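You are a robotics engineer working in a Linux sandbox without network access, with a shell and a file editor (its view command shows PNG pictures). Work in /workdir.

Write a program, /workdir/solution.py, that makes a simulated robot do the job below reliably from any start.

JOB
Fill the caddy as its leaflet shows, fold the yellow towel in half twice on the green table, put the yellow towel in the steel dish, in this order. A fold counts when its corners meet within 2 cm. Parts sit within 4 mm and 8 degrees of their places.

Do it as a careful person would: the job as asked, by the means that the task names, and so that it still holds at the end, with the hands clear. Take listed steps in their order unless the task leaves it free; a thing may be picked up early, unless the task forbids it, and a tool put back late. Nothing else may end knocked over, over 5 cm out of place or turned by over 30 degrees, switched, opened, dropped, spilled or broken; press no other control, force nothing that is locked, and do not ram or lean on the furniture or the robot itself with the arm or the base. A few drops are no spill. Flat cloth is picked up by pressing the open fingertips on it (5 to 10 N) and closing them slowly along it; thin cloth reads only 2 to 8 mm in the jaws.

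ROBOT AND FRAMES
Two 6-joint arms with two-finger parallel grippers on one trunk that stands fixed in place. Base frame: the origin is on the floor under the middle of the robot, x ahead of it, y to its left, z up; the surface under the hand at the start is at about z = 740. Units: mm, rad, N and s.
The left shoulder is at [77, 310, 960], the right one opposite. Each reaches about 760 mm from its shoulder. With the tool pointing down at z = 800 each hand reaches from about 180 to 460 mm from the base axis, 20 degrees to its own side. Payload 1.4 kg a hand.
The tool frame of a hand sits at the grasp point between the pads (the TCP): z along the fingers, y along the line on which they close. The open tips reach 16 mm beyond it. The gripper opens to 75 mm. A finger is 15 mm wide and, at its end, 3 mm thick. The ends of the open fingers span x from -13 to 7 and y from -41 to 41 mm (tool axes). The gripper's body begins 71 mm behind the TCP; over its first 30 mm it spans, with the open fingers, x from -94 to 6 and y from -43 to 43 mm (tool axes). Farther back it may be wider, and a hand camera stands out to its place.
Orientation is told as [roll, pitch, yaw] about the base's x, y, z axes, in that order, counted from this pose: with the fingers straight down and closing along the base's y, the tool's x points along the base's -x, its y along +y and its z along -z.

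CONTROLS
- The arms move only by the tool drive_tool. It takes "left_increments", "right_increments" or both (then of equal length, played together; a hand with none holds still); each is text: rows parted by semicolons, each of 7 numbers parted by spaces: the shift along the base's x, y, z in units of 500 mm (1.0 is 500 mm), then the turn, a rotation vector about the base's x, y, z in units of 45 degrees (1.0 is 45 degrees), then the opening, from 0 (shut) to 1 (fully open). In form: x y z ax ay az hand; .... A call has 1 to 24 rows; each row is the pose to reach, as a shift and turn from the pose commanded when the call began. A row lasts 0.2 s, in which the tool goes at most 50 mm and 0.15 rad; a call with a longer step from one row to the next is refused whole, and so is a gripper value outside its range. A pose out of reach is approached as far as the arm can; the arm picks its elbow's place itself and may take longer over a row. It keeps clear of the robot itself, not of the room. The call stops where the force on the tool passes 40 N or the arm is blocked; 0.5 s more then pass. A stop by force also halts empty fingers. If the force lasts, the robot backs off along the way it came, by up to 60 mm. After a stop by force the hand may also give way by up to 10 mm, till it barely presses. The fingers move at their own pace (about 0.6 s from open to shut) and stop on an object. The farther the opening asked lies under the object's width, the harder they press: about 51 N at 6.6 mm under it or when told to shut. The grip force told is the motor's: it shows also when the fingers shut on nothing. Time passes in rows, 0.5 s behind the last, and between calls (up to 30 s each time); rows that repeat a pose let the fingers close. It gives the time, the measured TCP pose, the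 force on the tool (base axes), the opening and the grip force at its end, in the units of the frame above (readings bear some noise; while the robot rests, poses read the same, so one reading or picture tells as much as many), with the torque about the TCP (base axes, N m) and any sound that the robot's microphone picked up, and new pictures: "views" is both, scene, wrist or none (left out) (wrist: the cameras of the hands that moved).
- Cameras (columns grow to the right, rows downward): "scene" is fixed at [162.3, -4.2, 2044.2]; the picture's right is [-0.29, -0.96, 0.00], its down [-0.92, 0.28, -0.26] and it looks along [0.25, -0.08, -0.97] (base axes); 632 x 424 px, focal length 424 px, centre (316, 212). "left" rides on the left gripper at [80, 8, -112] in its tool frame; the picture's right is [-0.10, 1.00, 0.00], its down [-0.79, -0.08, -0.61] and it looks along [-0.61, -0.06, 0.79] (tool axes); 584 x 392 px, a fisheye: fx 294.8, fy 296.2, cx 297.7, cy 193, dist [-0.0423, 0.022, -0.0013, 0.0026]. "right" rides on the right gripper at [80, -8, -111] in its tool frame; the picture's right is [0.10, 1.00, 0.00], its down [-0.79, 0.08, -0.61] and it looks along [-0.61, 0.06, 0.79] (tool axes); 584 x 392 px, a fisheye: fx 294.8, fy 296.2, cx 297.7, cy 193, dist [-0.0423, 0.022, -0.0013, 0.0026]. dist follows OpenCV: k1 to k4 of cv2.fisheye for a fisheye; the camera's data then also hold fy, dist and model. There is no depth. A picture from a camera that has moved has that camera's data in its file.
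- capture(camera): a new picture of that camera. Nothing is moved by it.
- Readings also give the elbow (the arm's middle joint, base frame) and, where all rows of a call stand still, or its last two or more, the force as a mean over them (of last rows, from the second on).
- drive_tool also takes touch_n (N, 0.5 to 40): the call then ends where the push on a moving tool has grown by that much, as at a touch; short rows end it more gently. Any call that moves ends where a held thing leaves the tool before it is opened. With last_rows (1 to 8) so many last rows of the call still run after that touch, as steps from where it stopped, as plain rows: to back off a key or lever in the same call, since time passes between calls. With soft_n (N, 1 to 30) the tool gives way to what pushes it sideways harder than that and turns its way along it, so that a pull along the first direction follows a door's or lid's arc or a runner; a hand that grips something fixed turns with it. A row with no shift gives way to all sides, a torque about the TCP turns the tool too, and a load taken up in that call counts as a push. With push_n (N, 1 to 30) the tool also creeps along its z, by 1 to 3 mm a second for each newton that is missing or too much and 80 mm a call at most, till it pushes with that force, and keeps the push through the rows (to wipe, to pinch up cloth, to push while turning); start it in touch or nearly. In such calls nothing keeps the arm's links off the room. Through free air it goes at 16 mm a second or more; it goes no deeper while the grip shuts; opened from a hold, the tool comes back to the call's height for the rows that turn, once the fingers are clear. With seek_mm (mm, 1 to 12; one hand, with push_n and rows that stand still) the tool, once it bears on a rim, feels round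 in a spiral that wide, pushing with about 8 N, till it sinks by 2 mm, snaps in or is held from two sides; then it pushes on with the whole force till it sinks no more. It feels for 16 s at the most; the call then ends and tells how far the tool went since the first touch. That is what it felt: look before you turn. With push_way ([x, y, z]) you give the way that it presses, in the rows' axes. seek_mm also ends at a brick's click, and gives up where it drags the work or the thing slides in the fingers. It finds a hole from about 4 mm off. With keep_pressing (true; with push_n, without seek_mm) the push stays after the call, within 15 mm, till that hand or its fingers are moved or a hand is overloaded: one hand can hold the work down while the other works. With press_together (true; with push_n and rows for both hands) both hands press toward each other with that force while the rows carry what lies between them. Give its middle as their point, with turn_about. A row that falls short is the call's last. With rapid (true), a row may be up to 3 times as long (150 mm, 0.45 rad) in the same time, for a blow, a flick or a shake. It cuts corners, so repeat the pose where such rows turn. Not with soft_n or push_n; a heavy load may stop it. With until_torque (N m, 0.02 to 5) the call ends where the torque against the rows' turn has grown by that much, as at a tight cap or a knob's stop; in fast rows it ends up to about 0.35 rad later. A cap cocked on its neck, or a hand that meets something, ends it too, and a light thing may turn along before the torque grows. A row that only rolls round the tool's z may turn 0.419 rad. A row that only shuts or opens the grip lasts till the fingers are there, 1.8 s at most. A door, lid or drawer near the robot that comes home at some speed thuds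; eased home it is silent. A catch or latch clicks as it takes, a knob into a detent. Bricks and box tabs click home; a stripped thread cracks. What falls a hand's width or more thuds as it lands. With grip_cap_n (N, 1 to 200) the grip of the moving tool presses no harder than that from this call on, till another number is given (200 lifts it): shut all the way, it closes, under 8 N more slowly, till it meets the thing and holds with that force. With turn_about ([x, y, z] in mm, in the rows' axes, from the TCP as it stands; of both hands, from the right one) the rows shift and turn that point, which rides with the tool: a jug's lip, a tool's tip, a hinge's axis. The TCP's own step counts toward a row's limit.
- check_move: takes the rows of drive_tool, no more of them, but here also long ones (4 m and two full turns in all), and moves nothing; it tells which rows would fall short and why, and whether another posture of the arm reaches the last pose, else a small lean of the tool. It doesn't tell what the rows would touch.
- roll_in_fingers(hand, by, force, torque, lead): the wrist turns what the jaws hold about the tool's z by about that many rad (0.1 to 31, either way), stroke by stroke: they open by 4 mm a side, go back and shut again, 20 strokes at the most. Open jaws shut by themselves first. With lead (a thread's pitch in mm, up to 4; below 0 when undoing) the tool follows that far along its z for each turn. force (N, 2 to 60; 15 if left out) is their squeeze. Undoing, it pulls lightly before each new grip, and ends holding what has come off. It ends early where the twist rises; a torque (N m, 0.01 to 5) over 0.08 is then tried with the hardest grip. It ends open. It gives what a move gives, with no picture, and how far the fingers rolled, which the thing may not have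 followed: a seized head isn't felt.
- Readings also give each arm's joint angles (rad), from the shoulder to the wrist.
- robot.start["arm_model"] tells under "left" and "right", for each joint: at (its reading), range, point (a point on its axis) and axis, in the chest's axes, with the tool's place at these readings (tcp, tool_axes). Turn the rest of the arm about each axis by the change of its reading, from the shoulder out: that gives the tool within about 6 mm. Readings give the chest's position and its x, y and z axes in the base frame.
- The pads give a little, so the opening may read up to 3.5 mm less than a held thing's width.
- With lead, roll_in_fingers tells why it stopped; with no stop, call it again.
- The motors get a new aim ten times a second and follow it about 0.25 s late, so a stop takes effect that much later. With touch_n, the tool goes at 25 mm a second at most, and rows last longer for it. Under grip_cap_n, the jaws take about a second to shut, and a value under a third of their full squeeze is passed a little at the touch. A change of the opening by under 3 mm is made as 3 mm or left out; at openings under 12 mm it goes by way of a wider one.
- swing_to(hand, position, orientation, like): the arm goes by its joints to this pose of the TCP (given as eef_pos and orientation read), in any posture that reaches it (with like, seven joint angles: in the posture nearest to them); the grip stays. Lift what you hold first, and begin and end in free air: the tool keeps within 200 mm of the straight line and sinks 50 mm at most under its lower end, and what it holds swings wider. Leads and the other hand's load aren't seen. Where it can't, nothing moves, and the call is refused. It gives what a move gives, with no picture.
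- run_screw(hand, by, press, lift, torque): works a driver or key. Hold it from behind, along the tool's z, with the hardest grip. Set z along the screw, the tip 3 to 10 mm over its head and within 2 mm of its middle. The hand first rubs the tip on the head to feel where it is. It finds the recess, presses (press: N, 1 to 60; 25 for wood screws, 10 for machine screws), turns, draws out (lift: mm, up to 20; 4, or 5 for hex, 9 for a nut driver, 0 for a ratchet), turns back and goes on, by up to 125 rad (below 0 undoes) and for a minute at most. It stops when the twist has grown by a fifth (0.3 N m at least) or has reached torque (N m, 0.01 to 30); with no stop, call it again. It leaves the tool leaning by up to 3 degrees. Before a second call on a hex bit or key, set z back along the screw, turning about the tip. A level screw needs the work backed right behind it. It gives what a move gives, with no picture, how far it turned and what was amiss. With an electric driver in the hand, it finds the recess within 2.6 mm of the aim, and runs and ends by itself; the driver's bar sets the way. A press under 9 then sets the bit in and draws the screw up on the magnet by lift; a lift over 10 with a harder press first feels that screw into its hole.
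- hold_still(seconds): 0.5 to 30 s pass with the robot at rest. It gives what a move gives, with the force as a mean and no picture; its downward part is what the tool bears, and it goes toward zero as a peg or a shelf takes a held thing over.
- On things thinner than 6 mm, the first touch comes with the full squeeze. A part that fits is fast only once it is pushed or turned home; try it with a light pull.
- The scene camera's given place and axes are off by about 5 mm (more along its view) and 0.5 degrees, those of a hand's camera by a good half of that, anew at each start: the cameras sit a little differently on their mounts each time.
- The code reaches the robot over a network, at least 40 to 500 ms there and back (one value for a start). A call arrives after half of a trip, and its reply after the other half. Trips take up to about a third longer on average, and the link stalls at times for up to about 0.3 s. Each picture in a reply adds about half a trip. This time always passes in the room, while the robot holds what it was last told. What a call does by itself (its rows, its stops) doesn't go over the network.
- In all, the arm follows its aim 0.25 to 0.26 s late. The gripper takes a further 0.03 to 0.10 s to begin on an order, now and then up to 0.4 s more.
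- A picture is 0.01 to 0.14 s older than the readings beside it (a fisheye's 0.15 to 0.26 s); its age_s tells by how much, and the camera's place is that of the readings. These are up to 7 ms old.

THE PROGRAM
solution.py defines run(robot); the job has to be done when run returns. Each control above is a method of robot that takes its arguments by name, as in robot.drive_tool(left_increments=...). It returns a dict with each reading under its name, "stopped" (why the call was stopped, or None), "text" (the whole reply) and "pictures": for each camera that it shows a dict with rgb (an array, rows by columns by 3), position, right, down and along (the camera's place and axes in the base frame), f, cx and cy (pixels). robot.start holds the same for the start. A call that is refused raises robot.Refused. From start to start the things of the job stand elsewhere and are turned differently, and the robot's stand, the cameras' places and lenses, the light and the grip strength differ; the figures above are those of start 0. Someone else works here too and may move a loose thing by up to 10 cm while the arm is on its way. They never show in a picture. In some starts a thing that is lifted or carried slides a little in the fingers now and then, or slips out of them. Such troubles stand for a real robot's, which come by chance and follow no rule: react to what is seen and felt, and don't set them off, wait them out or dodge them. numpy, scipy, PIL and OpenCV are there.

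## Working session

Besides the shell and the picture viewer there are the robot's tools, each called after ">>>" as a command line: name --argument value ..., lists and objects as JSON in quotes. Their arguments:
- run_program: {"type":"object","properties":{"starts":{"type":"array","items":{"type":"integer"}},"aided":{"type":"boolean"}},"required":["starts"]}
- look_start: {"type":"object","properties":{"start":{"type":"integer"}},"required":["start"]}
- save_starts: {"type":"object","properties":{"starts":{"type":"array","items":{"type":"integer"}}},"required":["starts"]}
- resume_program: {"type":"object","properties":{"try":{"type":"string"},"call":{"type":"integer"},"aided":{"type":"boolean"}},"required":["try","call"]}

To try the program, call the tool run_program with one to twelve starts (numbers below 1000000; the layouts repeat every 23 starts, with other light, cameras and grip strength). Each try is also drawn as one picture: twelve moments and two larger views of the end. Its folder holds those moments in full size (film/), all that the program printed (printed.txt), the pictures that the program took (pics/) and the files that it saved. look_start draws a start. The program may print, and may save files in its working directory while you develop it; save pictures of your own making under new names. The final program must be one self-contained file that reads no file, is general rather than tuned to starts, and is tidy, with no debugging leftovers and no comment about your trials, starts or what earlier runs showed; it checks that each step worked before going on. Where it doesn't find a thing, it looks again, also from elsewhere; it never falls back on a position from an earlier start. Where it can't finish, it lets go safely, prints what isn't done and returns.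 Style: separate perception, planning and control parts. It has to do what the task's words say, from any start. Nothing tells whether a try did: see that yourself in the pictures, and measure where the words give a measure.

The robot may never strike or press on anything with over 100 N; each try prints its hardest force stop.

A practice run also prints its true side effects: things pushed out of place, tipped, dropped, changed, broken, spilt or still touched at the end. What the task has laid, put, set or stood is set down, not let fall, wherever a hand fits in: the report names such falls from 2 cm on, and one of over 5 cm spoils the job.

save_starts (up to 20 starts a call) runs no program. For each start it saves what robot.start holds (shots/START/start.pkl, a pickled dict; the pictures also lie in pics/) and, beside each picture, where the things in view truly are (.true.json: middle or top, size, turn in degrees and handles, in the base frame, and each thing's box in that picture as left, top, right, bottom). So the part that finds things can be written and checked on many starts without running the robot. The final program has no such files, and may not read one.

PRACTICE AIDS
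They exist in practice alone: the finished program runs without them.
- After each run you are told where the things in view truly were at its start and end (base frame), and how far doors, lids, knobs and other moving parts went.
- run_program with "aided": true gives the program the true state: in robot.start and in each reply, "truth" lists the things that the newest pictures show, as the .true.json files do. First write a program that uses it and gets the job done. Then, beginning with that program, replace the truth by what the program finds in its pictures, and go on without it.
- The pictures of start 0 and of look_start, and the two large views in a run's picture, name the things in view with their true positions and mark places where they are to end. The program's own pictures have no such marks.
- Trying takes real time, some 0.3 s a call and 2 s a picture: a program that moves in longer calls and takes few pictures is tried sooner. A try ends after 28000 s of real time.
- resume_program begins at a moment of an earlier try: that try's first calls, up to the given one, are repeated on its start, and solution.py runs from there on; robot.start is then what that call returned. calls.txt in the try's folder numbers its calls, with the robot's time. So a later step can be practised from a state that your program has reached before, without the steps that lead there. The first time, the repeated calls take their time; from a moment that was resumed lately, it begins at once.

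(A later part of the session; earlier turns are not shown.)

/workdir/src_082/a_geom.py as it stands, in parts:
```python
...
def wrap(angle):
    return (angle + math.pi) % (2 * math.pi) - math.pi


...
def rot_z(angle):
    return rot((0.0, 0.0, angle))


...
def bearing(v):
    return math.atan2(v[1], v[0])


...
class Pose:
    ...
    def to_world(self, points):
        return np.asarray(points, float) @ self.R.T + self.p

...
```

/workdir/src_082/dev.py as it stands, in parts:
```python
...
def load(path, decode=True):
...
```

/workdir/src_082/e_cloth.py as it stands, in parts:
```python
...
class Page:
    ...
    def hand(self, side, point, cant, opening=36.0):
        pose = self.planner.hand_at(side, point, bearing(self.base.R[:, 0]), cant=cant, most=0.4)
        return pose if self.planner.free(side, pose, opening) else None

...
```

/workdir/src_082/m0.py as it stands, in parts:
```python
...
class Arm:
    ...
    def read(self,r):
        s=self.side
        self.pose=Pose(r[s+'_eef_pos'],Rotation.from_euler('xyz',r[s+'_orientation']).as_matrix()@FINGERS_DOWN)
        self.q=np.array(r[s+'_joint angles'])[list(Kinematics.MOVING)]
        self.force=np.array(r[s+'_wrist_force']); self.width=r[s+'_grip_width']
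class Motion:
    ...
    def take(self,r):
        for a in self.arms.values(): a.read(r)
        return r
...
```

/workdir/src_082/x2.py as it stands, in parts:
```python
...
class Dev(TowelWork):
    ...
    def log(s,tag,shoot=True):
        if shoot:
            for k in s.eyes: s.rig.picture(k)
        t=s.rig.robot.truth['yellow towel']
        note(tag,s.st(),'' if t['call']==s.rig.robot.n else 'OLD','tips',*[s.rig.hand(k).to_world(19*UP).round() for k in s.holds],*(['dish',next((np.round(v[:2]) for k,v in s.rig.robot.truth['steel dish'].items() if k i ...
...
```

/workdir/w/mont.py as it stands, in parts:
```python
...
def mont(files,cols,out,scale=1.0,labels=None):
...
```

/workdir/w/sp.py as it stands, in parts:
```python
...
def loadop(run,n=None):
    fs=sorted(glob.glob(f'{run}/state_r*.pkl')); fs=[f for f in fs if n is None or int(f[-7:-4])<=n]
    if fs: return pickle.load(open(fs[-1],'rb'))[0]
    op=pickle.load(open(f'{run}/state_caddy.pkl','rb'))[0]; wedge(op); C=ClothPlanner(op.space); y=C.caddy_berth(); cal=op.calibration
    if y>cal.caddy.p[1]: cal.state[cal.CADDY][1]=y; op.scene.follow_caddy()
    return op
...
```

```bash
cd /workdir; cat w/t32.py; cat w/sp.py; cat src/x1.py; cat src/f_rig.py | sed -n 1,170p
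```

```text
import sys; sys.path.insert(0,'/workdir/w')
from sp import *
import types
for run in sorted(glob.glob('/workdir/runs/076_*')):
    done=set()
    for f in sorted(glob.glob(run+'/state_r*.pkl')):
        op,n,truth,T=pickle.load(open(f,'rb'))
        if T.folds==2 and not T.stowed and not T.slides and 'a' not in done:
            maps=[p for p in sorted(glob.glob(run+'/map_*.pkl')) if int(p[-7:-4])>n]
            if not maps: continue
            done.add('a'); M,c=loadmap(maps[0]); F=M.rectangle(T.yaw); C=ClothPlanner(op.space); op.scene.things['towel']=Heap(M); op.space.arms={}; t=time.time()
            s=C.stowing(F) or C.stowing(F,3); tk=C.tuck(F.corner_frame(-1,-1),TABLE_Z,np.array([5.,15.]))
            print(run[-7:],n,I(F.frame.p),s and (s.complete,len(s.way),[I(p.p) for p in s.way[-7::3]]),'tuck',bool(tk),'%.1fs'%(time.time()-t),flush=True)
        if not T.folds and 'b' not in done:
            done.add('b'); C=ClothPlanner(op.space); op.space.arms={}; t=time.time()
            st={k:Stance(16.,0. if k=='left' else -.3) for k in SIDES}
            print(run[-7:],'flat',[(sp,(lambda r:r and (I(r[0].p),r[2][-1][0]))(C.flat_site(st,sp))) for sp in (278.,330.,385.)],'%.1fs'%(time.time()-t),flush=True)
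"""offline spreading plans on saved maps: sp.py RUNGLOB [afresh]"""
import sys,os,glob,time; sys.path.insert(0,'/workdir/w'); sys.path.insert(0,'/workdir/src'); os.makedirs('/tmp/rp',exist_ok=True); os.chdir('/tmp/rp')
from x2 import *
def loadmap(p):
    g,rgb,q,bare,c=pickle.load(open(p,'rb')); M=TowelMap.__new__(TowelMap); M.grid,M.z,M.rgb,M.quality,M.bare=g,CLOTH_Z,rgb,q,bare; M.points=g.points(CLOTH_Z); M.eyes=[]; M._trace(); return M,c
def loadop(run,n=None):
    fs=sorted(glob.glob(f'{run}/state_r*.pkl')); fs=[f for f in fs if n is None or int(f[-7:-4])<=n]
    if fs: return pickle.load(open(fs[-1],'rb'))[0]
    op=pickle.load(open(f'{run}/state_caddy.pkl','rb'))[0]; wedge(op); C=ClothPlanner(op.space); y=C.caddy_berth(); cal=op.calibration
    if y>cal.caddy.p[1]: cal.state[cal.CADDY][1]=y; op.scene.follow_caddy()
    return op
I=lambda p:np.round(p[:2]).astype(int).tolist()
def tell(m,C):
    if m is None: return 'NONE'
    if isinstance(m,Haul): return f'haul {m.side}'
    if isinstance(m,Pair):
        s=C.flat_site(m.stances); return 'pair '+' '.join(f'{I(p.corner.point)} y{p.yaw:.1f}' for p in m.pinches.values())+f' site {s and (I(s[0].p),s[1][-1][0])}'
    return f"{'tug' if m.partner is not None else 'drag'} {m.pinch.side} {I(m.pinch.corner.point)}->{I(m.way[-1].p)} n{len(m.way)}"
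if __name__=='__main__':
  for run in sorted(glob.glob('/workdir/runs/'+sys.argv[1])):
    for p in sorted(glob.glob(run+'/top_*_hems.png'))[:int(sys.argv[2])]:
        n=int(p.split('top_')[1][:3]); M,c=loadmap(f'{run}/map_{n:03d}.pkl'); op=loadop(run,n); C=ClothPlanner(op.space); op.scene.things['towel']=Heap(M); op.space.arms={}; t=time.time()
        print(run[-7:],n,'area %.2f'%(M.area/278/385),'hems',[(I(h.left.point),I(h.right.point),''.join(f[0] for f in h.flat)) for h in M.hems()],tell(first_found(C.spreading_moves(M,None,0 if p==sorted(glob.glob(run+"/top_*_hems.png"))[0] else 1)),C),'%.0fs'%(time.time()-t),flush=True)
"""dev-only: aided experiment helpers (2)"""
from h_caddy import *
import dev, pickle, time, os, types
np.set_printoptions(precision=1,suppress=True,linewidth=170)
def ticket(path='/workdir/w/ticket'):
    k=0
    while True:
        try: os.close(os.open(f'{path}_{k}',os.O_CREAT|os.O_EXCL)); return k
        except FileExistsError: k+=1
def fresh(robot,run,call):
    """an Operator for a resumed try without a pickled state"""
    L=dev.load(f'/workdir/runs/{run}/log.pkl'); robot=dev.Recorder(robot); robot.n=call
    op=Operator(types.SimpleNamespace(start=L[0][3])); rig=op.rig; rig.robot=robot
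    for n,name,kw,r in L[1:call+1]:
        if name!='drive_tool': continue
        rig.take(r)
        for s in SIDES:
            if f'{s}_increments' in kw:
                row=np.array(kw[f'{s}_increments'].split(';')[-1].split(),float); a=rig.arms[s]
                a.aim=a.read if (r['stopped'] or 'out of reach' in r['text']) else a.aim.nudged(np.r_[row[:3]*500,row[3:6]*math.pi/4]); a.opening=row[6]*75
    for l in L[:call+1]:
        for t in l[3].get('truth',[]) or []: robot.truth[t['name']]=dict(t,call=l[0])
    return op
def save(op,tag,*more):
    r=op.rig.robot; op.rig.robot=None; pickle.dump((op,r.n,r.truth,*more),open(f'state_{tag}.pkl','wb')); op.rig.robot=r; note('saved',tag)
def resume(robot,path):
    op,n,truth,*more=pickle.load(open(path,'rb')); r=op.rig.robot=dev.Recorder(robot); r.truth.update({**truth,**r.truth}); r.n=n; return (op,*more)
def tow(op,tag=''):
    r=op.rig.robot; t=r.truth['yellow towel']; c=np.array(t['own_corners'])
    note(tag,'corners',c.astype(int).tolist(),'open',t['lies_open'],'top',t['top_z'],'' if t['call']==r.n else 'OLD',{k:v for k,v in t.items() if k not in('name','centre','corners','top_z','own_corners','lies_open','box','call')} or ''); return c
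def reach(op,side,p,yaw=None,tilt=0.0,rise=0,lean=False):
    az=op.space.kinematics[side].azimuth(p); yaw=az if yaw is None else yaw
    for t in np.arange(tilt,1.3,0.05):
        R=rot(-t*heading(az+math.pi/2))@hand_axes(yaw) if lean else hand_axes(yaw,t*np.sign(math.cos(yaw-az)))
        P=tip_pose(p,R)
        if op.space.reaches(side,P) and op.space.reaches(side,P.shifted((0,0,rise))): return P
def pinch(op,poses,opening=40,force=6,rows=6,lift=25,shot=()):
    rig=op.rig
    for k,P in poses.items(): op.go(k,P.shifted((0,0,45)),opening,ignore=('towel',))
    rig.follow({k:[P.shifted((0,0,8))] for k,P in poses.items()},step=25); rig.settle({k:P.shifted((0,0,8)) for k,P in poses.items()},1.0,2)
    up={k:rig.arms[k].aim for k in poses}; f0={k:rig.arms[k].force for k in poses}
    rig.nudge({k:np.array([0,0,-8,0,0,0])+rig.arms[k].give(P,-force*UP,P.to_world((0,0,16))) for k,P in poses.items()},step=10,rest=2)
    for k,P in poses.items(): note(k,'press dev',P.twist_to(rig.hand(k))[:3],'f',rig.arms[k].force-f0[k],'tilt',round(math.degrees(math.acos(min(1,-P.R[2,2])))))
    for k in shot: rig.picture(k)
    if not rig.grip({k:0 for k in poses},rows): note('cut',rig.reply['stopped'][:70]); rig.grip({k:0 for k in poses},2)
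    rig.drive({k:straight(rig.arms[k].aim,up[k].shifted((0,0,lift-8)),12,.1)+[up[k].shifted((0,0,lift-8))] for k in poses})
    for k in poses: note(k,'width',rig.arms[k].width)
    for k in shot: rig.picture(k)
    return {k:rig.arms[k].width>1.0 for k in poses}
def release(op,sides,opening=40,lift=60):
    op.rig.grip({k:opening for k in sides},3); op.rig.follow({k:[op.space.lifted(k,op.rig.hand(k),op.rig.hand(k).p[2]+lift)] for k in sides},step=25)
from e_cloth import *  # build: drop

# ======================================================================================
# Control: the arms, moved in true poses
# ======================================================================================
MOST_ROWS = 24
JOINT_STIFFNESS = 1000.0 * np.array([80.0, 80.0, 80.0, 10.0, 10.0, 10.0])


class Trouble(Exception):
    """A step did not go as planned; whoever asked for it may look again and retry."""


class Arm:
    """One arm's latest readings and the pose that it was last told to take."""

    def __init__(self, side, start):
        self.side = side
        self.kinematics = Kinematics(start["arm_model"][side], np.array(start["chest position"], float))
        self.take(start)
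        self.aim, self.opening = self.read, FULL_OPENING
        self.aim_is_exact = True
        self.nominal_mount = self.read.inverse() @ Camera(start["pictures"][side]).pose

    def take(self, reply):
        def reading(name):
            return np.array(reply[f"{self.side}_{name}"], float)

        turn = Rotation.from_euler("xyz", reading("orientation")).as_matrix()
        self.read = Pose(reading("eef_pos"), turn @ FINGERS_DOWN)
        self.q = reading("joint angles")[list(Kinematics.MOVING)]
        self.force = reading("mean force" if f"{self.side}_mean force" in reply else "wrist_force")
        self.width = float(reading("grip_width"))

    def give(self, pose, force, point):
        """How far the command must lie beyond `pose` for the hand to exert `force` at `point`."""
        q = self.kinematics.inverse(pose)[0]
        tool, points, axes = self.kinematics.chain(q)
        torques = np.cross(axes, point - points) @ force
        return tool.twist_to(self.kinematics.forward(q + torques / JOINT_STIFFNESS))


class Rig:
    """Drives the robot: turns true poses into rows, follows the commands and takes pictures."""

    def __init__(self, robot):
        self.robot = robot
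        self.arms = {side: Arm(side, robot.start) for side in SIDES}
        self.kinematics = {side: arm.kinematics for side, arm in self.arms.items()}
        self.calibration = Calibration(self.kinematics)
        self.reply, self.at_rest = robot.start, True
        for side, arm in self.arms.items():
            view = View(side, robot.start["pictures"][side], arm.read, arm.q, arm.width)
            self.calibration.mounts[side] = measure_mount([view], arm.nominal_mount)

    def hand(self, side):
        """Where the hand truly is."""
        return self.calibration.true_tool(side, self.arms[side].read, self.arms[side].q)

    def drive(self, paths, openings=None, **options):
        """Play commanded poses (and openings in mm) row by row; tells whether all rows ran."""
        openings = openings or {}
        count = max(len(rows) for rows in (*paths.values(), *openings.values()))
        for first in range(0, count, MOST_ROWS):
            arguments, ends = {}, {}
            for side in {*paths, *openings}:
                arm = self.arms[side]
                path, widths = paths.get(side, [arm.aim]), openings.get(side, [arm.opening])
                rows = []
                for k in range(first, min(count, first + MOST_ROWS)):
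                    pose, width = path[min(k, len(path) - 1)], widths[min(k, len(widths) - 1)]
                    twist = arm.aim.twist_to(pose)
                    numbers = [*twist[:3] / 500, *twist[3:] / (math.pi / 4), np.clip(width / FULL_OPENING, 0, 1)]
                    rows.append(" ".join(f"{number:.5f}" for number in numbers))
                arguments[f"{side}_increments"] = "; ".join(rows)
                ends[arm] = pose, width
            try:
                self.take(self.robot.drive_tool(views="none", **arguments, **options))
            except self.robot.Refused as refusal:
                raise Trouble(f"a move was refused ({refusal})") from refusal
            done = self.reply["stopped"] is None and "out of reach" not in self.reply["text"]
            for arm, (pose, width) in ends.items():
                arm.aim, arm.opening, arm.aim_is_exact = pose if done else arm.read, width, done and arm.aim_is_exact
            if not done:
                note('cut', self.reply['stopped'], [line[:160] for line in self.reply['text'].split('\n') if 'out of reach' in line][:1])
                return False
        return True

    def renew_aim(self, side):
        """In free air, give the arm its aim anew if a call that ended early has left that in doubt."""
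        arm = self.arms[side]
        if arm.aim_is_exact:
            return
        angles = Rotation.from_matrix(arm.aim.R @ FINGERS_DOWN.T).as_euler("xyz")
        note('renew', side, arm.aim.twist_to(arm.read) * [1, 1, 1, 57, 57, 57])
        try:
            self.take(self.robot.swing_to(hand=side, position=arm.aim.p.tolist(), orientation=angles.tolist(),
                                          like=[float(angle) for angle in self.reply[f"{side}_joint angles"]]))
        except self.robot.Refused:
            note('refused')
            return
        note('renewed', side, arm.aim.twist_to(arm.read) * [1, 1, 1, 57, 57, 57], self.reply['stopped'])
        arm.aim_is_exact = self.reply["stopped"] is None

    def take(self, reply):
        self.reply, self.at_rest = reply, False
        for arm in self.arms.values():
            arm.take(reply)

    def follow(self, ways, step=45.0, turn=0.13, rest=1, openings=None, **options):
        """Move the hands through true poses on straight lines; all hands pass their n-th pose together."""
        paths = {side: [] for side in ways}
        for k in range(max(len(way) for way in ways.values())):
            legs = {}
            for side, way in ways.items():
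                start = paths[side][-1] if paths[side] else self.arms[side].aim
                legs[side] = (start, self.calibration.reading_for(side, way[min(k, len(way) - 1)]))
            count = max(len(straight(start, end, step, turn)) for start, end in legs.values())
            for side, (start, end) in legs.items():
                paths[side] += [start.toward(end, (n + 1) / count) for n in range(count)]
        return self.drive({side: path + path[-1:] * rest for side, path in paths.items()}, openings, **options)

    def move(self, side, *way, opening=None, **options):
        return self.follow({side: way}, openings=None if opening is None else {side: [opening]}, **options)

    def play(self, side, poses, openings=None):
        """Move the hand through true poses, one a row."""
        path = [self.calibration.reading_for(side, pose) for pose in poses]
        return self.drive({side: straight(self.arms[side].aim, path[0]) + path[1:]}, openings and {side: openings})

    def nudge(self, twists, step=20.0, rest=1, **options):
        """Shift the commands by these twists, whatever they were."""
        paths = {side: straight(self.arms[side].aim, self.arms[side].aim.nudged(twist), step, 0.1)
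                 for side, twist in twists.items()}
        return self.drive({side: path + path[-1:] * rest for side, path in paths.items()}, **options)

    def settle(self, goals, tolerance=0.6, rounds=3):
        """Correct the commands until the hands rest at these true poses."""
        for _ in range(rounds):
            misses = {side: self.hand(side).twist_to(goal) for side, goal in goals.items()}
            misses = {side: miss for side, miss in misses.items()
                      if max(np.linalg.norm(miss[:3]), 60 * np.linalg.norm(miss[3:])) > tolerance}
            if not misses or not self.nudge(misses):
                break

    def grip(self, openings, rows=4, **options):
        """Bring the fingers to these openings (mm) evenly over so many rows."""
        ramps = {side: list(np.linspace(self.arms[side].opening, width, rows + 1)[1:])
                 for side, width in openings.items()}
        return self.drive({}, ramps, **options)

    def picture(self, side):
        """A new view from the resting hand, placed by the arm's model."""
        if not self.at_rest:
            self.take(self.robot.hold_still(seconds=0.5))
            self.at_rest = True
        arm = self.arms[side]
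        picture = self.robot.capture(camera=side)["pictures"][side]
        read = Camera(picture).pose @ arm.nominal_mount.inverse()
        view = View(side, picture, read, arm.kinematics.inverse(read)[0], arm.width)
        view.mask_hand(self.calibration.mounts[side])
        self.calibration.place(view)
        return view
```

```bash
cd /workdir; ls runs | grep -v -E "^0[0-6]" | tr '\n' ' '; for d in runs/07[2-4]_* runs/07[7-9]_* runs/08[01]_*; do echo "== $d"; grep -E " (stop|pinch|pinched|left|in|rect) " $d/dbg.txt | cut -c1-150 | head -16; done
```

```text
070_start67 071_start67 072_start67 073_start67 074_start67 075_start67 076_start70 076_start71 076_start72 076_start73 076_start74 076_start75 076_start76 076_start77 076_start78 076_start79 076_start80 076_start81 077_start67 078_start79 079_start79 080_start1 081_start2 082_start82 082_start83 082_start84 082_start85 082_start86 082_start87 082_start88 082_start89 082_start90 082_start91 082_start92 082_start93 == runs/072_start67
338 rect four 3210[296,-189,744] [6,-4,3] [2,-4,9] [8,10,24] max 15 2 (array([ 384.9, -122.2,  743. ]), -0.03, array([200.3, 148.7]), 3)
353 pinch right 52.0 10.0 tilt 10.92 width 8.0
355 pinched four 3210[297,-185,744] [5,-5,3] [0,-5,9] [6,10,23] max 16  tips [381. -91. 758.] dish [ 395. -535.]
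369 rect four 3210[428,-109,744] [6,-4,3] [0,-3,8] [2,16,24] max 20 2 (array([ 449.8, -215.4,  743. ]), -1.82, array([197.5, 135.5]), 9)
378 pinch right 52.0 10.0 tilt 15.73 width 8.4
380 pinched four 3210[430,-110,744] [7,-5,3] [1,-3,8] [6,16,23] max 21  tips [ 486. -222.  769.] dish [ 395. -535.]
409 rect four 3210[477,-459,747] [9,-2,5] [5,-1,11] [-7,28,23] max 34 [ 373.2 -537.2  750. ] [204. 155.] 7.36
== runs/073_start67
338 rect four 3210[296,-189,744] [6,-4,3] [2,-4,9] [8,10,24] max 15 2 (array([ 384.8, -122. ,  743. ]), -0.03, array([200.3, 149.4]), 3)
353 pinch right 52.0 10.0 tilt 13.84 width 7.6
355 pinched four 3210[293,-173,744] [5,-6,3] [-3,-3,7] [1,13,23] max 19  tips [372. -90. 762.] dish [ 395. -535.]
387 rect four 3210[505,-479,747] [4,1,6] [-5,7,8] [4,25,24] max 25 [ 385.3 -525.8  750. ] [206.  149.2] 6.42
== runs/074_start67
338 rect four 3210[296,-189,744] [6,-4,3] [2,-4,9] [8,10,24] max 15 2 (array([ 384.8, -122. ,  743. ]), -0.03, array([200.2, 149. ]), 3)
352 pinch right 52.0 10.0 tilt 13.84 width 8.4
354 pinched four 3210[292,-168,744] [5,-6,3] [-4,-2,7] [2,11,23] max 17  tips [374. -88. 761.] dish [ 395. -535.]
386 rect four 3210[506,-494,747] [2,0,5] [-9,4,10] [-3,13,24] max 14 [ 390.2 -534.5  750. ] [211.1 143.7] 6.08
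== runs/077_start67
338 rect four 3210[296,-189,744] [6,-4,3] [2,-4,9] [8,10,24] max 15 [ 384.9 -122.2  743. ] [200.3 148.7] 2.94
370 rect four 3210[298,-197,743] [5,-7,4] [-1,-5,9] [4,2,23] max 9 [ 383.1 -127.5  743. ] [201.2 145.8] 2.22
384 pinch right 52.0 10.0 tilt 13.84 width 7.6
386 pinched four 3210[298,-190,743] [4,-6,4] [-2,-3,9] [1,8,24] max 14  tips [362. -93. 762.] dish [ 395. -535.]
398 rect four 3210[502,-469,747] [2,3,6] [-7,5,11] [10,17,25] max 22 [ 385.5 -522.8  750. ] [202.2 148.3] 6.26
== runs/078_start79
319 rect four 3210[336,-200,743] [-3,3,5] [-7,5,20] [3,16,21] max 16 [ 422.2 -115.5  743. ] [200.9 150.4] 3.79
335 pinch right 52.0 10.0 tilt 17.88 width 7.8
337 pinched four 3210[334,-190,743] [-3,4,5] [-8,7,19] [3,16,19] max 16  tips [399. -84. 762.] dish [ 395. -485.]
341 stop -12/24 four 3210[490,-71,743] [-4,-2,4] [-10,-7,18] [-19,9,18] max 21  tips [ 548. -194.  763.] dish [ 395. -485.]
345 stop 1/24 four 3210[519,-292,743] [-1,6,4] [-4,13,18] [14,15,19] max 21  tips [ 387. -329.  785.] dish [ 395. -485.]
348 stop 2/24 four 3210[499,-308,743] [-3,5,4] [-10,9,18] [6,15,19] max 16  tips [ 388. -375.  802.] dish [ 395. -485.]
351 stop 4/24 four 2310[513,-391,766] [6,-7,4] [-9,12,8] [5,15,9] max 24  tips [ 390. -442.  777.] dish [ 395. -485.]
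354 stop 6/24 four 3210[504,-423,747] [-6,9,4] [-14,16,18] [2,23,20] max 23  tips [ 390. -503.  762.] dish [ 395. -485.]
357 stop 7/24 four 3210[505,-446,747] [-6,8,4] [-13,16,18] [5,23,20] max 23  tips [ 390. -532.  762.] dish [ 395. -485.]
365 left four 3210[512,-426,747] [-6,8,4] [-14,14,18] [1,25,20] max 25  tips dish [ 395. -485.]
368 rect four 3210[512,-426,747] [-6,8,4] [-14,14,18] [1,25,20] max 25 [ 415.6 -470.6  750. ] [216.6 148.5] 19.75
378 rect four 3210[475,-405,747] [-8,5,4] [-18,9,18] [-9,25,20] max 27 [ 393.3 -484.   750. ] [205.6 151.4] 5.39
392 rect four 3210[472,-402,747] [-9,5,4] [-20,7,17] [-16,21,21] max 26 [ 395.3 -477.   750. ] [213.2 144.5] 5.13
406 rect four 3210[470,-399,747] [-9,4,4] [-20,5,17] [-18,15,20] max 24 [ 395.8 -474.4  750. ] [214.4 143.3] 5.17
412 rect four 3210[470,-399,747] [-9,4,4] [-20,5,17] [-18,15,20] max 24 [ 394.3 -479.4  750. ] [209.3 149.4] 4.7
== runs/079_start79
319 rect four 3210[336,-200,743] [-3,3,5] [-7,5,20] [3,16,21] max 16 [ 422.1 -115.4  743. ] [201.  150.7] 3.68
338 pinch right 52.0 10.0 tilt 17.88 width 7.4
340 pinched four 3210[334,-191,743] [-3,3,5] [-9,5,19] [3,16,19] max 16  tips [398. -84. 762.] dish [ 395. -485.]
346 in four 3210[503,-450,747] [-7,9,4] [-13,15,18] [0,21,20] max 21  tips [ 387. -523.  761.] dish [ 395. -485.]
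354 left four 3210[514,-424,747] [-7,10,4] [-14,14,18] [-2,23,20] max 23  tips dish [ 395. -485.]
357 rect four 3210[514,-424,747] [-7,10,4] [-14,14,18] [-2,23,20] max 23 [ 421.1 -466.9  750. ] [215.2 143.1] 16.54
380 rect four 3210[516,-409,747] [-7,6,3] [-14,11,18] [-6,23,20] max 24 [ 416.4 -458.1  750. ] [202.1 140.1] 9.92
400 rect four 3210[515,-396,747] [-7,5,4] [-14,9,18] [-7,21,21] max 22 [ 425.2 -453.8  750. ] [213.1 129.5] 14.07
== runs/080_start1
== runs/081_start2grep: runs/080_start1/dbg.txt: No such file or directory
grep: runs/081_start2/dbg.txt: No such file or directory
```

```bash
cd /workdir; for s in 84 87 93; do echo "== $s"; grep -E " (MOVE|TROUBLE|lay|site|widths|lower|rect|CADDY|taut) " runs/082_start$s/dbg.txt | cut -c1-170; done
```

```text
== 84
35 TROUBLE the bowl has slipped out of the fingers
42 TROUBLE the bowl is not where it was
93 TROUBLE the bowl cannot be found
137 TROUBLE the bowl cannot be found
181 TROUBLE the bowl cannot be found
203 TROUBLE no hand can take the bowl
212 TROUBLE the bowl cannot be found
212 CADDY FAILED the bowl does not get into the caddy
220 MOVE drag right behind 2/-1.5 [473, -284] [671, -286] None
245 MOVE pair ('-/0.9', [571, -42]) ('2/-1.5', [708, -297])
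263 widths [(6.6, False), (2.6, False)]
268 taut 331.5 28.37
268 lay 311.13 [290. -50. 743.] (np.float64(350.0), 10.0)
289 MOVE pair ('-/2.1', [672, 73]) ('2/-1.8', [658, -192])
307 widths [(6.9, False), (2.6, False)]
312 taut 331.5 33.04
312 lay 306.46 [290. -50. 743.] (np.float64(350.0), 10.0)
333 MOVE drag right behind 2/-1.7 [659, -192] [479, -222] None
359 MOVE drag right behind 1/-1.4 [396, -184] [580, -316] None
387 MOVE pair ('0/-1.8', [357, -23]) ('1/-0.4', [582, -349])
405 widths [(3.6, False), (3.6, False)]
410 taut 331.5 -1.52
411 taut 385.0 20.68
411 lay 372.32 [330. -70. 743.] (np.float64(283.0), 10.0)
431 MOVE drag right behind -/-0.6 [626, -264] [429, -228] None
459 MOVE pair ('2/-1.5', [283, -189]) ('-/0.7', [412, -279])
468 TROUBLE the left hand cannot get at the towel
484 MOVE pair ('2/-1.1', [282, -192]) ('-/-0.7', [414, -292])
493 TROUBLE the left hand has no free way
509 MOVE drag right behind 2/-1.4 [283, -189] [419, -222] None
538 MOVE drag right behind -/-1.2 [439, -338] [656, -371] None
562 MOVE tug right behind 3/-1.8 [423, -17] [294, -318] [385.7 -92.5 743. ]
589 widths [(5.6, False), (2.3, True)]
594 taut 331.5 78.3
594 lay 278.0 [290. -30. 743.] (np.float64(350.0), 10.0)
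615 MOVE tug right behind 2/-1.8 [287, -99] [427, -258] [306.2 -45.8 743. ]
641 widths [(2.6, False), (2.6, True)]
646 taut 331.5 39.77
646 lay 299.73 [ 290. -170.  743.] (np.float64(390.0), 10.0)
668 MOVE tug right behind 3/-1.8 [289, -284] [431, -310] [340.4 -80.2 743. ]
689 widths [(6.3, False), (2.3, True)]
694 taut 331.5 19.04
695 taut 385.0 60.08
695 lay 332.92 [290. -70. 743.] (np.float64(350.0), 10.0)
716 MOVE drag right behind 2/-2.0 [287, -104] [337, -308] None
== 87
29 TROUBLE the bowl has slipped out of the fingers
83 TROUBLE the bowl cannot be found
105 TROUBLE no hand can take the bowl
158 TROUBLE the bowl cannot be found
180 TROUBLE no hand can take the bowl
211 TROUBLE no hand can take the bowl
220 TROUBLE the bowl cannot be found
220 CADDY FAILED the bowl does not get into the caddy
228 MOVE drag right behind 2/-1.0 [553, -223] [695, -273] None
249 MOVE pair ('-/1.7', [646, -2]) ('2/-1.6', [728, -275])
267 widths [(6.7, False), (5.1, False)]
272 taut 331.5 58.65
272 lay 278.0 [290. -90. 743.] (np.float64(390.0), 10.0)
294 MOVE tug right behind 1/-2.0 [424, -261] [539, -369] [ 391.5 -166.5  743. ]
321 widths [(4.8, False), (3.8, True)]
326 taut 331.5 1.81
327 taut 385.0 2.52
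327 lay 385.0 [330. -50. 743.] (np.float64(283.0), 10.0)
347 MOVE drag right behind 1/-1.2 [658, -216] [480, -212] None
375 MOVE pair ('3/-0.7', [456, 173]) ('2/-1.8', [337, -192])
392 widths [(1.6, False), (4.5, False)]
397 taut 331.5 -0.54
398 taut 385.0 2.37
398 lay 385.0 [330. -50. 743.] (np.float64(283.0), 10.0)
418 MOVE drag right behind 1/-2.0 [473, -254] [414, 56] None
448 MOVE pair ('-/-1.7', [623, 129]) ('-/-0.9', [396, -173])
467 widths [(5.1, False), (5.4, False)]
472 taut 331.5 -3.0
473 taut 385.0 -1.65
473 lay 385.0 [330. -50. 743.] (np.float64(283.0), 10.0)
494 MOVE pair ('-/-1.8', [610, 165]) ('1/-2.0', [427, -242])
512 widths [(6.1, False), (2.2, False)]
517 taut 331.5 -0.01
518 taut 385.0 2.79
518 lay 385.0 [330. -50. 743.] (np.float64(283.0), 10.0)
538 MOVE drag right ahead -/-0.6 [460, -182] [611, -290] None
566 MOVE tug left ahead 0/-1.2 [405, -96] [412, 27] [ 446.5 -216.8  743. ]
592 widths [(2.9, True), (3.8, False)]
597 taut 331.5 -1.82
598 taut 385.0 -0.96
598 lay 360.0 [ 330. -110.  743.] (np.float64(283.0), 10.0)
615 MOVE drag right ahead 0/-1.2 [635, 73] [442, 69] None
644 MOVE drag right behind 2/-1.1 [417, -314] [445, 23] None
675 MOVE drag right behind 3/-1.7 [285, -28] [287, -239] None
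696 MOVE tug left ahead 0/-0.8 [289, 16] [306, 2] [ 257.  -242.1  743. ]
719 widths [(2.6, True), (3.8, True)]
719 site [ 340. -110.  743.] 0.1
730 lower left (array([287.9,  21.4, 743.3]), 1.0, array([ 7.6, -6.5,  0. ]))
731 lower right (array([ 319.8, -245.5,  742.9]), 0.6, array([ 7.3,  6.8, -0. ]))
734 lower left (array([290.9,  22.3, 743. ]), 1.4, array([ 7.2, -6.9,  0. ]))
735 lower right (array([ 322.7, -244.5,  743. ]), 0.6, array([7.4, 6.8, 0. ]))
== 93
181 MOVE haul right [536, -247] [369, -75]
197 MOVE drag right behind 1/-1.3 [417, -211] [618, -196] None
219 MOVE pair ('3/-0.9', [435, 31]) ('1/-1.0', [646, -208])
236 widths [(3.5, False), (2.8, False)]
241 taut 331.5 0.58
242 taut 385.0 2.33
242 lay 385.0 [310. -90. 743.] (np.float64(283.0), 10.0)
259 MOVE drag left ahead 3/-0.2 [606, 92] [490, 85] None
285 MOVE pair ('3/-0.8', [449, 125]) ('-/-0.2', [434, -211])
303 widths [(4.5, False), (3.0, False)]
308 taut 331.5 0.03
309 taut 385.0 5.21
309 lay 385.0 [310. -90. 743.] (np.float64(283.0), 10.0)
329 MOVE pair ('0/-2.0', [432, -48]) ('2/-0.9', [503, -249])
347 widths [(3.2, False), (3.2, False)]
352 taut 331.5 2.69
353 taut 385.0 4.51
353 lay 385.0 [310. -90. 743.] (np.float64(283.0), 10.0)
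374 MOVE pair ('3/-2.5', [427, 45]) ('1/-1.3', [437, -192])
392 widths [(3.0, False), (2.5, False)]
397 taut 331.5 5.14
398 taut 385.0 5.89
398 lay 385.0 [310. -90. 743.] (np.float64(283.0), 10.0)
415 MOVE pair ('3/-0.7', [638, 70]) ('-/-1.2', [623, -288])
433 widths [(4.0, False), (4.5, False)]
438 taut 331.5 2.65
439 taut 385.0 5.61
439 lay 385.0 [310. -90. 743.] (np.float64(283.0), 10.0)
456 MOVE tug left ahead 2/-1.5 [377, -191] [354, -7] [ 428.4 -243.9  743. ]
481 widths [(3.5, True), (3.8, False)]
486 taut 331.5 58.7
486 lay 278.0 [ 290. -190.  743.] (np.float64(350.0), 10.0)
507 MOVE pair ('3/-1.9', [300, -93]) ('-/0.0', [392, -238])
524 widths [(2.5, False), (4.0, False)]
529 taut 331.5 66.56
529 lay 278.0 [ 290. -190.  743.] (np.float64(350.0), 10.0)
550 MOVE drag right ahead 2/-0.9 [338, -121] [366, 94] None
574 MOVE drag left ahead 1/-1.8 [242, -84] [446, 111] None
605 MOVE pair ('-/-0.1', [464, 177]) ('-/-0.1', [651, 1])
623 widths [(4.5, False), (7.5, False)]
628 taut 331.5 3.56
629 taut 385.0 4.92
629 lay 385.0 [310. -90. 743.] (np.float64(283.0), 10.0)
646 MOVE tug right behind 0/-1.2 [350, -221] [417, -355] [ 341.4 -123.2  743. ]
671 widths [(3.8, False), (3.0, True)]
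676 taut 331.5 -0.26
677 taut 385.0 3.07
677 lay 385.0 [310. -90. 743.] (np.float64(283.0), 10.0)
694 MOVE drag left ahead 1/-1.9 [643, 93] [423, 111] None
718 MOVE drag right behind 0/-1.9 [627, -193] [420, -222] None
```

```bash
cd /workdir; cat w/tops2.py; python w/tops2.py '082:93' 20 0.9 0 2>&1 | tail -3; ls -la w/a.png
```

```text
"""tops2.py 'RUNPREFIX:starts' n scale : first n hems/partner maps per start, a row each"""
import sys,glob; sys.path.insert(0,'/workdir/w'); from mont import mont
import numpy as np
pre,starts=sys.argv[1].split(':'); n=int(sys.argv[2]); sc=float(sys.argv[3]); skip=int(sys.argv[4]) if len(sys.argv)>4 else 0; ims=[];lab=[]
for s in starts.split(','):
    f=sorted(glob.glob(f'/workdir/runs/{pre}_start{s}/top_*.png'))[skip:skip+n]
    ims+=f+[np.zeros((9,9,3),np.uint8)]*(n-len(f)); lab+=[s+' '+x.split('top_')[-1][:-4] for x in f]+['']*(n-len(f))
mont(ims,n,'/workdir/w/a.png',scale=sc,labels=lab)
-rw-r--r-- 1 agent agent 1099544 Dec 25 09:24 w/a.png
```

```bash
cd /workdir; cat > w/tops3.py <<'E'
"""tops3.py RUN cols scale"""
import sys,glob; sys.path.insert(0,'/workdir/w'); from mont import mont
f=sorted(glob.glob(f'/workdir/runs/{sys.argv[1]}/top_*.png')); f=[x for x in f if 'partner' not in x]
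mont(f,int(sys.argv[2]),'/workdir/w/'+(sys.argv[4] if len(sys.argv)>4 else 'a')+'.png',scale=float(sys.argv[3]),labels=[x.split('top_')[-1][:-4] for x in f])
E
python w/tops3.py 082_start93 7 1.0 a; python w/tops3.py 082_start87 7 1.0 b;  python w/tops3.py 082_start84 7 1.0 c
```

```text
(no output)
```

View /workdir/w/a.png

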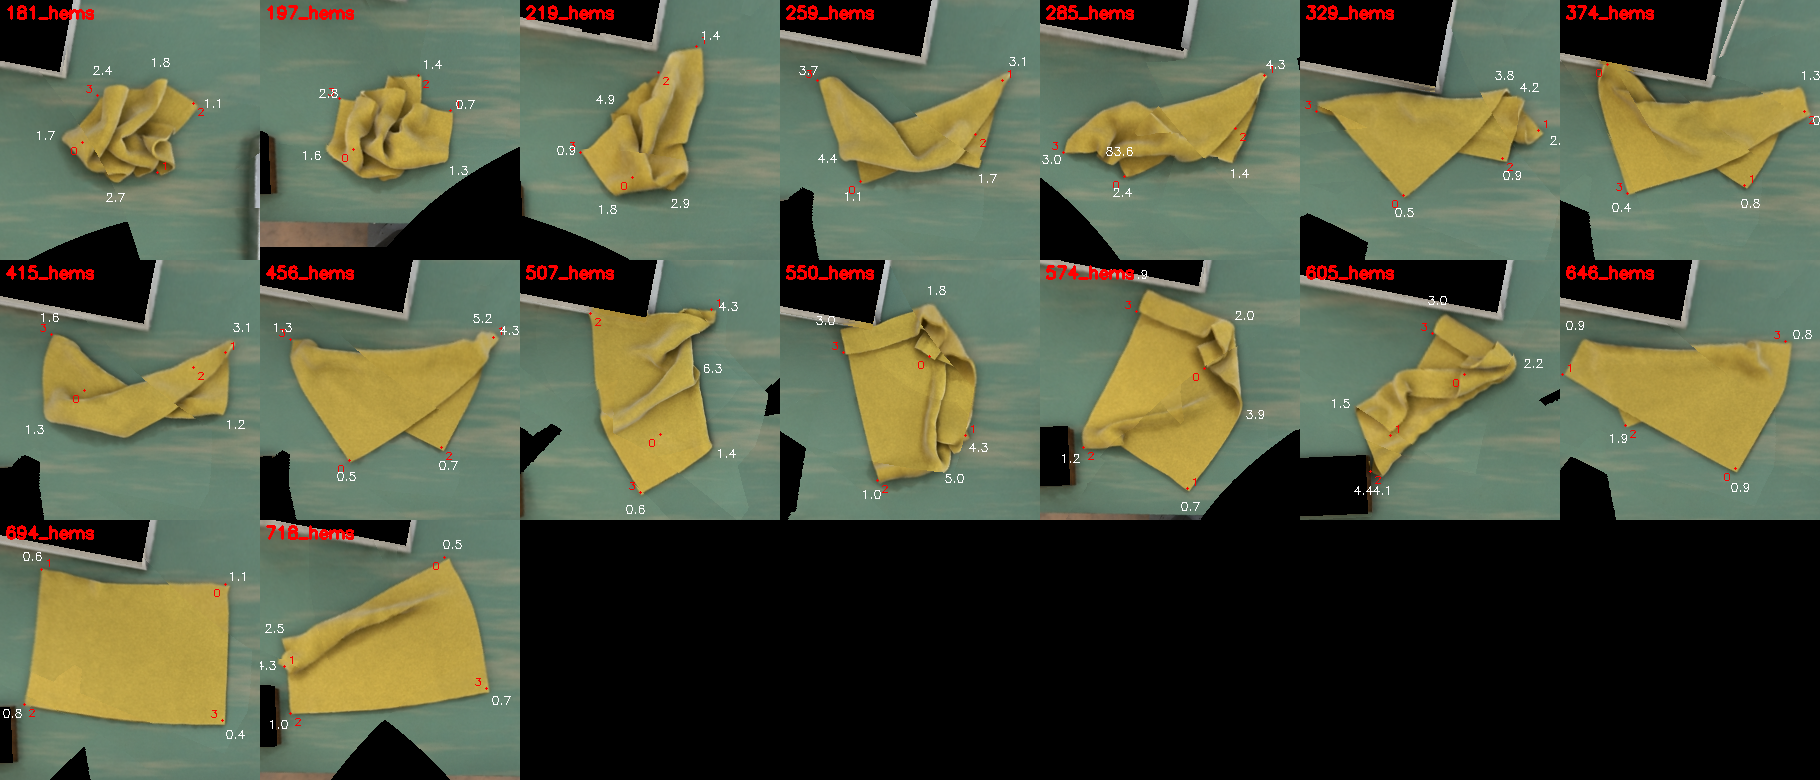

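View /workdir/w/b.png

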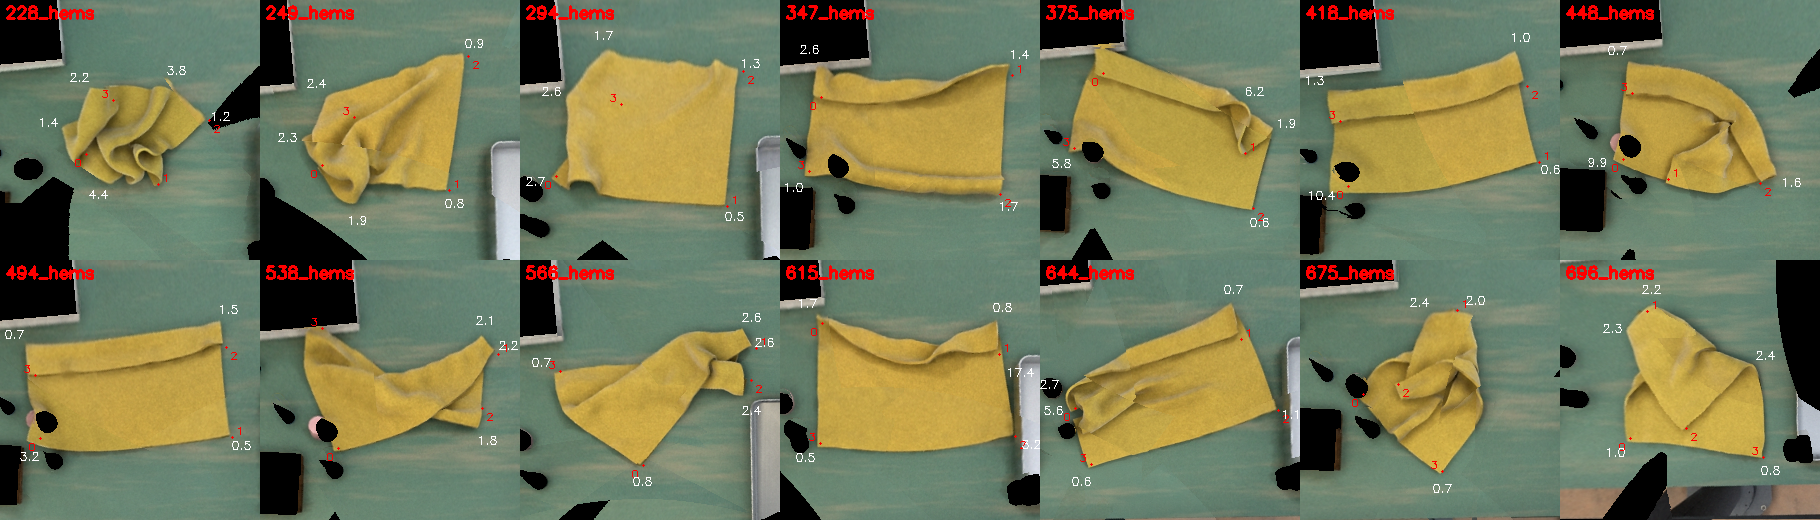

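View /workdir/w/c.png

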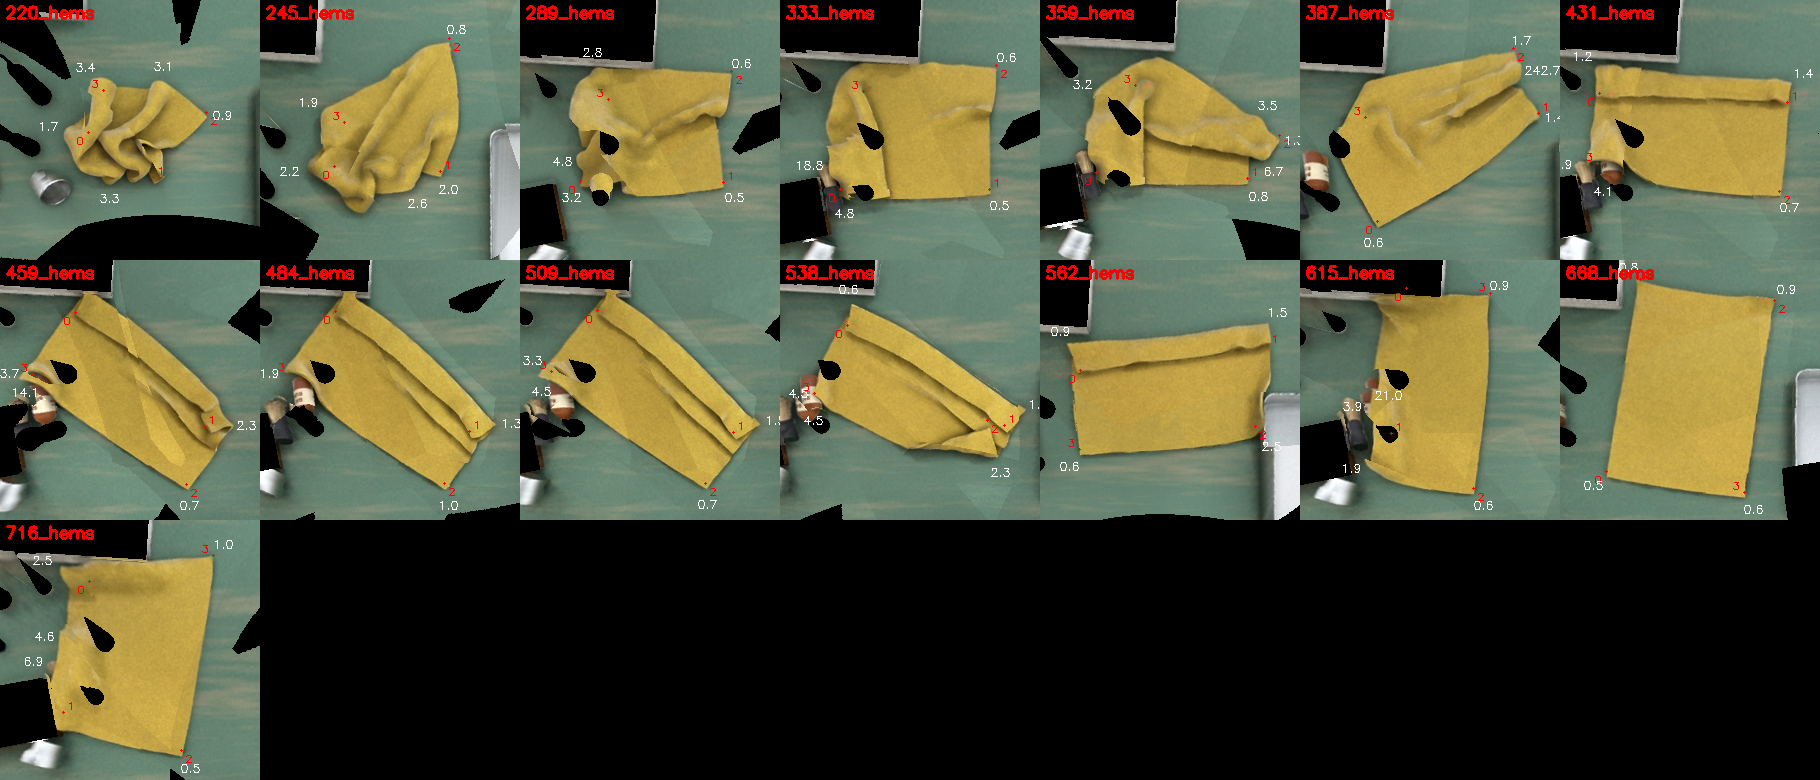

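```bash
cd /workdir; cat > w/t34.py <<'E'
import sys; sys.path.insert(0,'/workdir/w')
from sp import *
import re
for run in sorted(glob.glob('/workdir/runs/076_*')+glob.glob('/workdir/runs/082_*')):
    lines=open(run+'/dbg.txt').read().split('\n'); L=None
    for i,l in enumerate(lines):
        if ' stow ' not in l: continue
        n=int(l.split()[0]); p=next((x for x in lines[i:] if ' pinch right' in x),None)
        if not p: continue
        m=int(p.split()[0]); L=L or dev.load(run+'/log.pkl',False); op=loadop(run,n)
        tr=lambda k:next((t for j in range(k,0,-1) for t in (L[j][3].get('truth') or []) if t['name']=='yellow towel'))
        t=tr(m-3); C=np.array(t['corners']); 
        # the call before the wipe = pressed
        ks=[k for k in range(n,m+1) if L[k][1]=='drive_tool' and L[k][3]['right_grip_width']>40]; k=ks[-1]; r=L[k][3]
        a=op.rig.arms['right']; a.take(r); H=op.rig.hand('right'); w=r['right_grip_width']
        tips=[H.to_world((0,s*w/2,19)) for s in (1,-1)]
        rect=re.findall(r'array\(\[ *([-\d.]+), *([-\d.]+),.*?\]\), ([-\d.]+), array\(\[([\d. ]+), ([\d. ]+)\]',[x for x in lines[:i] if ' rect ' in x][-1])[0]; cx,cy,yaw,sx,sy=map(float,rect)
        R=rot_z(-yaw); loc=[R@(q-(cx,cy,740)) for q in tips]; loc.sort(key=lambda q:-q[1])
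        Cl=np.array([R@(np.r_[c[:2],0]-(cx,cy,0)) for c in C])
        toe=wrap(2*(bearing(H.R[:,1])-yaw-math.pi/2))/2
        print(run[-11:],n,'toe %.2f'%toe,'outer',(loc[0]-(0,sy/2,0)).round(),'inner',(loc[1]-(0,sy/2,0)).round(),'true edge',(np.sort(Cl[:,1])[-2:]-sy/2).round(),'F',np.round(r['right_wrist_force'][2]),'w',p.split()[-1],flush=True)
E
python w/t34.py
```

```text
076_start70 552 toe -0.29 outer [ 0. -2. -1.] inner [-15. -51.   9.] true edge [-16.  -9.] F 12.0 w 8.4
076_start71 626 toe -0.45 outer [-1. -7. -2.] inner [-23. -53.   9.] true edge [-16.  -1.] F 10.0 w 8.4
076_start72 736 toe -0.53 outer [-1.  0. -1.] inner [-27. -44.   9.] true edge [-21.  -4.] F 11.0 w 7.5
076_start73 375 toe -0.34 outer [-4.  3. -1.] inner [-21. -45.   9.] true edge [-27.  -7.] F 12.0 w 8.1
076_start73 693 toe -0.39 outer [-4.  4. -0.] inner [-23. -43.  10.] true edge [-22.  -9.] F 10.0 w 8.6
076_start76 548 toe -0.33 outer [-4.  3. -1.] inner [-20. -45.   9.] true edge [-13.  -1.] F 10.0 w 8.4
076_start79 328 toe -0.44 outer [-4. -3. -1.] inner [-26. -49.   9.] true edge [-23. -13.] F 10.0 w 7.4
076_start79 524 toe -0.50 outer [-2. -5. -2.] inner [-26. -50.   9.] true edge [-24.  -7.] F 10.0 w 7.8Traceback (most recent call last):
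  File "/workdir/w/t34.py", line 17, in <module>
    rect=re.findall(r'array\(\[ *([-\d.]+), *([-\d.]+),.*?\]\), ([-\d.]+), array\(\[([\d. ]+), ([\d. ]+)\]',[x for x in lines[:i] if ' rect ' in x][-1])[0]; cx,cy,yaw,sx,sy=map(float,rect)
         ~~~~~~~~~~~~~~~~~~~~~~~~~~~~~~~~~~~~~~~~~~~~~~~~~~~~~~~~~~~~~~~~~~~~~~~~~~~~~~~~~~~~~~~~~~~~~~~~~~~~~~~~~~~~~~~~~~~~~~~~~~~~~~~~~~~~~~~~~~~~~~~^^^
IndexError: list index out of range
```

```bash
cd /workdir; sed -i 's/rect=re.findall(.*/rect=re.findall(r"-?\\d+\\.?\\d*",[x for x in lines[:i] if " rect " in x][-1].split("(array")[1]); cx,cy,_,yaw,sx,sy=map(float,rect[:6])/' w/t34.py; python w/t34.py | tail -15; python - <<'E'
import sys; sys.path.insert(0,'/workdir/src')
import dev
L=dev.load('/workdir/runs/082_start89/log.pkl',False)
print([t for t in L[379][3]['truth'] if t['name']=='yellow towel'] if L[379][3].get('truth') else [ (k,[t for t in L[k][3]['truth'] if t['name']=='yellow towel']) for k in range(375,380) if L[k][3].get('truth')][-1])
E
cat runs/082_start89/calls.txt | sed -n '340,412p' | cut -c1-110 | awk 'NR%6==0'
```

```text
076_start76 548 toe -0.33 outer [-4.  3. -1.] inner [-20. -45.   9.] true edge [-13.  -1.] F 10.0 w 8.4
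076_start79 328 toe -0.44 outer [-4. -3. -1.] inner [-26. -49.   9.] true edge [-23. -13.] F 10.0 w 7.4
076_start79 524 toe -0.50 outer [-2. -5. -2.] inner [-26. -50.   9.] true edge [-24.  -7.] F 10.0 w 7.8
076_start81 388 toe -0.43 outer [-3. -9.  1.] inner [-24. -55.  11.] true edge [-37. -13.] F 12.0 w 8.4
082_start82 439 toe 0.00 outer [ 3. -2. -2.] inner [  3. -53.   8.] true edge [-29. -18.] F 9.0 w 8.7
082_start82 462 toe -0.00 outer [-2.  6. -1.] inner [ -2. -46.   8.] true edge [ 7. 13.] F 13.0 w 10.2
082_start83 740 toe -0.39 outer [-1.  2. -1.] inner [-21. -46.   8.] true edge [-8. -2.] F 10.0 w 8.5
082_start85 507 toe -0.54 outer [-2.  1. -2.] inner [-28. -43.   8.] true edge [-14.  -5.] F 10.0 w 7.8
082_start86 537 toe -0.64 outer [ 1. -1. -2.] inner [-30. -42.   8.] true edge [-13.  -2.] F 12.0 w 8.8
082_start88 487 toe -0.64 outer [-2.  0. -2.] inner [-33. -41.   8.] true edge [-7. -3.] F 8.0 w 7.7
082_start89 388 toe -0.64 outer [-2. -6. -0.] inner [-32. -47.   9.] true edge [-23. -13.] F 12.0 w 8.5
082_start90 432 toe -0.59 outer [-5. -4. -2.] inner [-33. -47.   8.] true edge [-19. -14.] F 11.0 w 8.3
082_start91 366 toe -0.54 outer [-3.  0. -2.] inner [-29. -43.   8.] true edge [-14.  -5.] F 11.0 w 8.0
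082_start91 724 toe -0.54 outer [-1. -0. -1.] inner [-27. -44.   8.] true edge [-11.  -3.] F 10.0 w 8.0
082_start92 455 toe -0.49 outer [-4.  2. -1.] inner [-28. -43.   9.] true edge [-14.  -3.] F 9.0 w 8.4
[{'name': 'yellow towel', 'centre': [428.0, -140.0, 752.0], 'corners': [[321.0, -84.0, 754.0], [343.0, -228.0, 750.0], [539.0, -189.0, 744.0], [515.0, -57.0, 755.0]], 'top_z': 777.0, 'own_corners': [[343.0, -216.0, 766.0], [343.0, -228.0, 750.0], [345.0, -214.0, 748.0], [345.0, -216.0, 743.0]], 'lies_open': 0.27}]
345 586.6 s drive_tool
351 596.9 s drive_tool
357 602.9 s drive_tool
363 613.2 s hold_still
369 620.7 s hold_still
375 627.9 s drive_tool
381 638.6 s hold_still
387 646.5 s hold_still
393 656.9 s drive_tool
399 669.7 s drive_tool
405 685.8 s drive_tool
411 697.6 s capture
```

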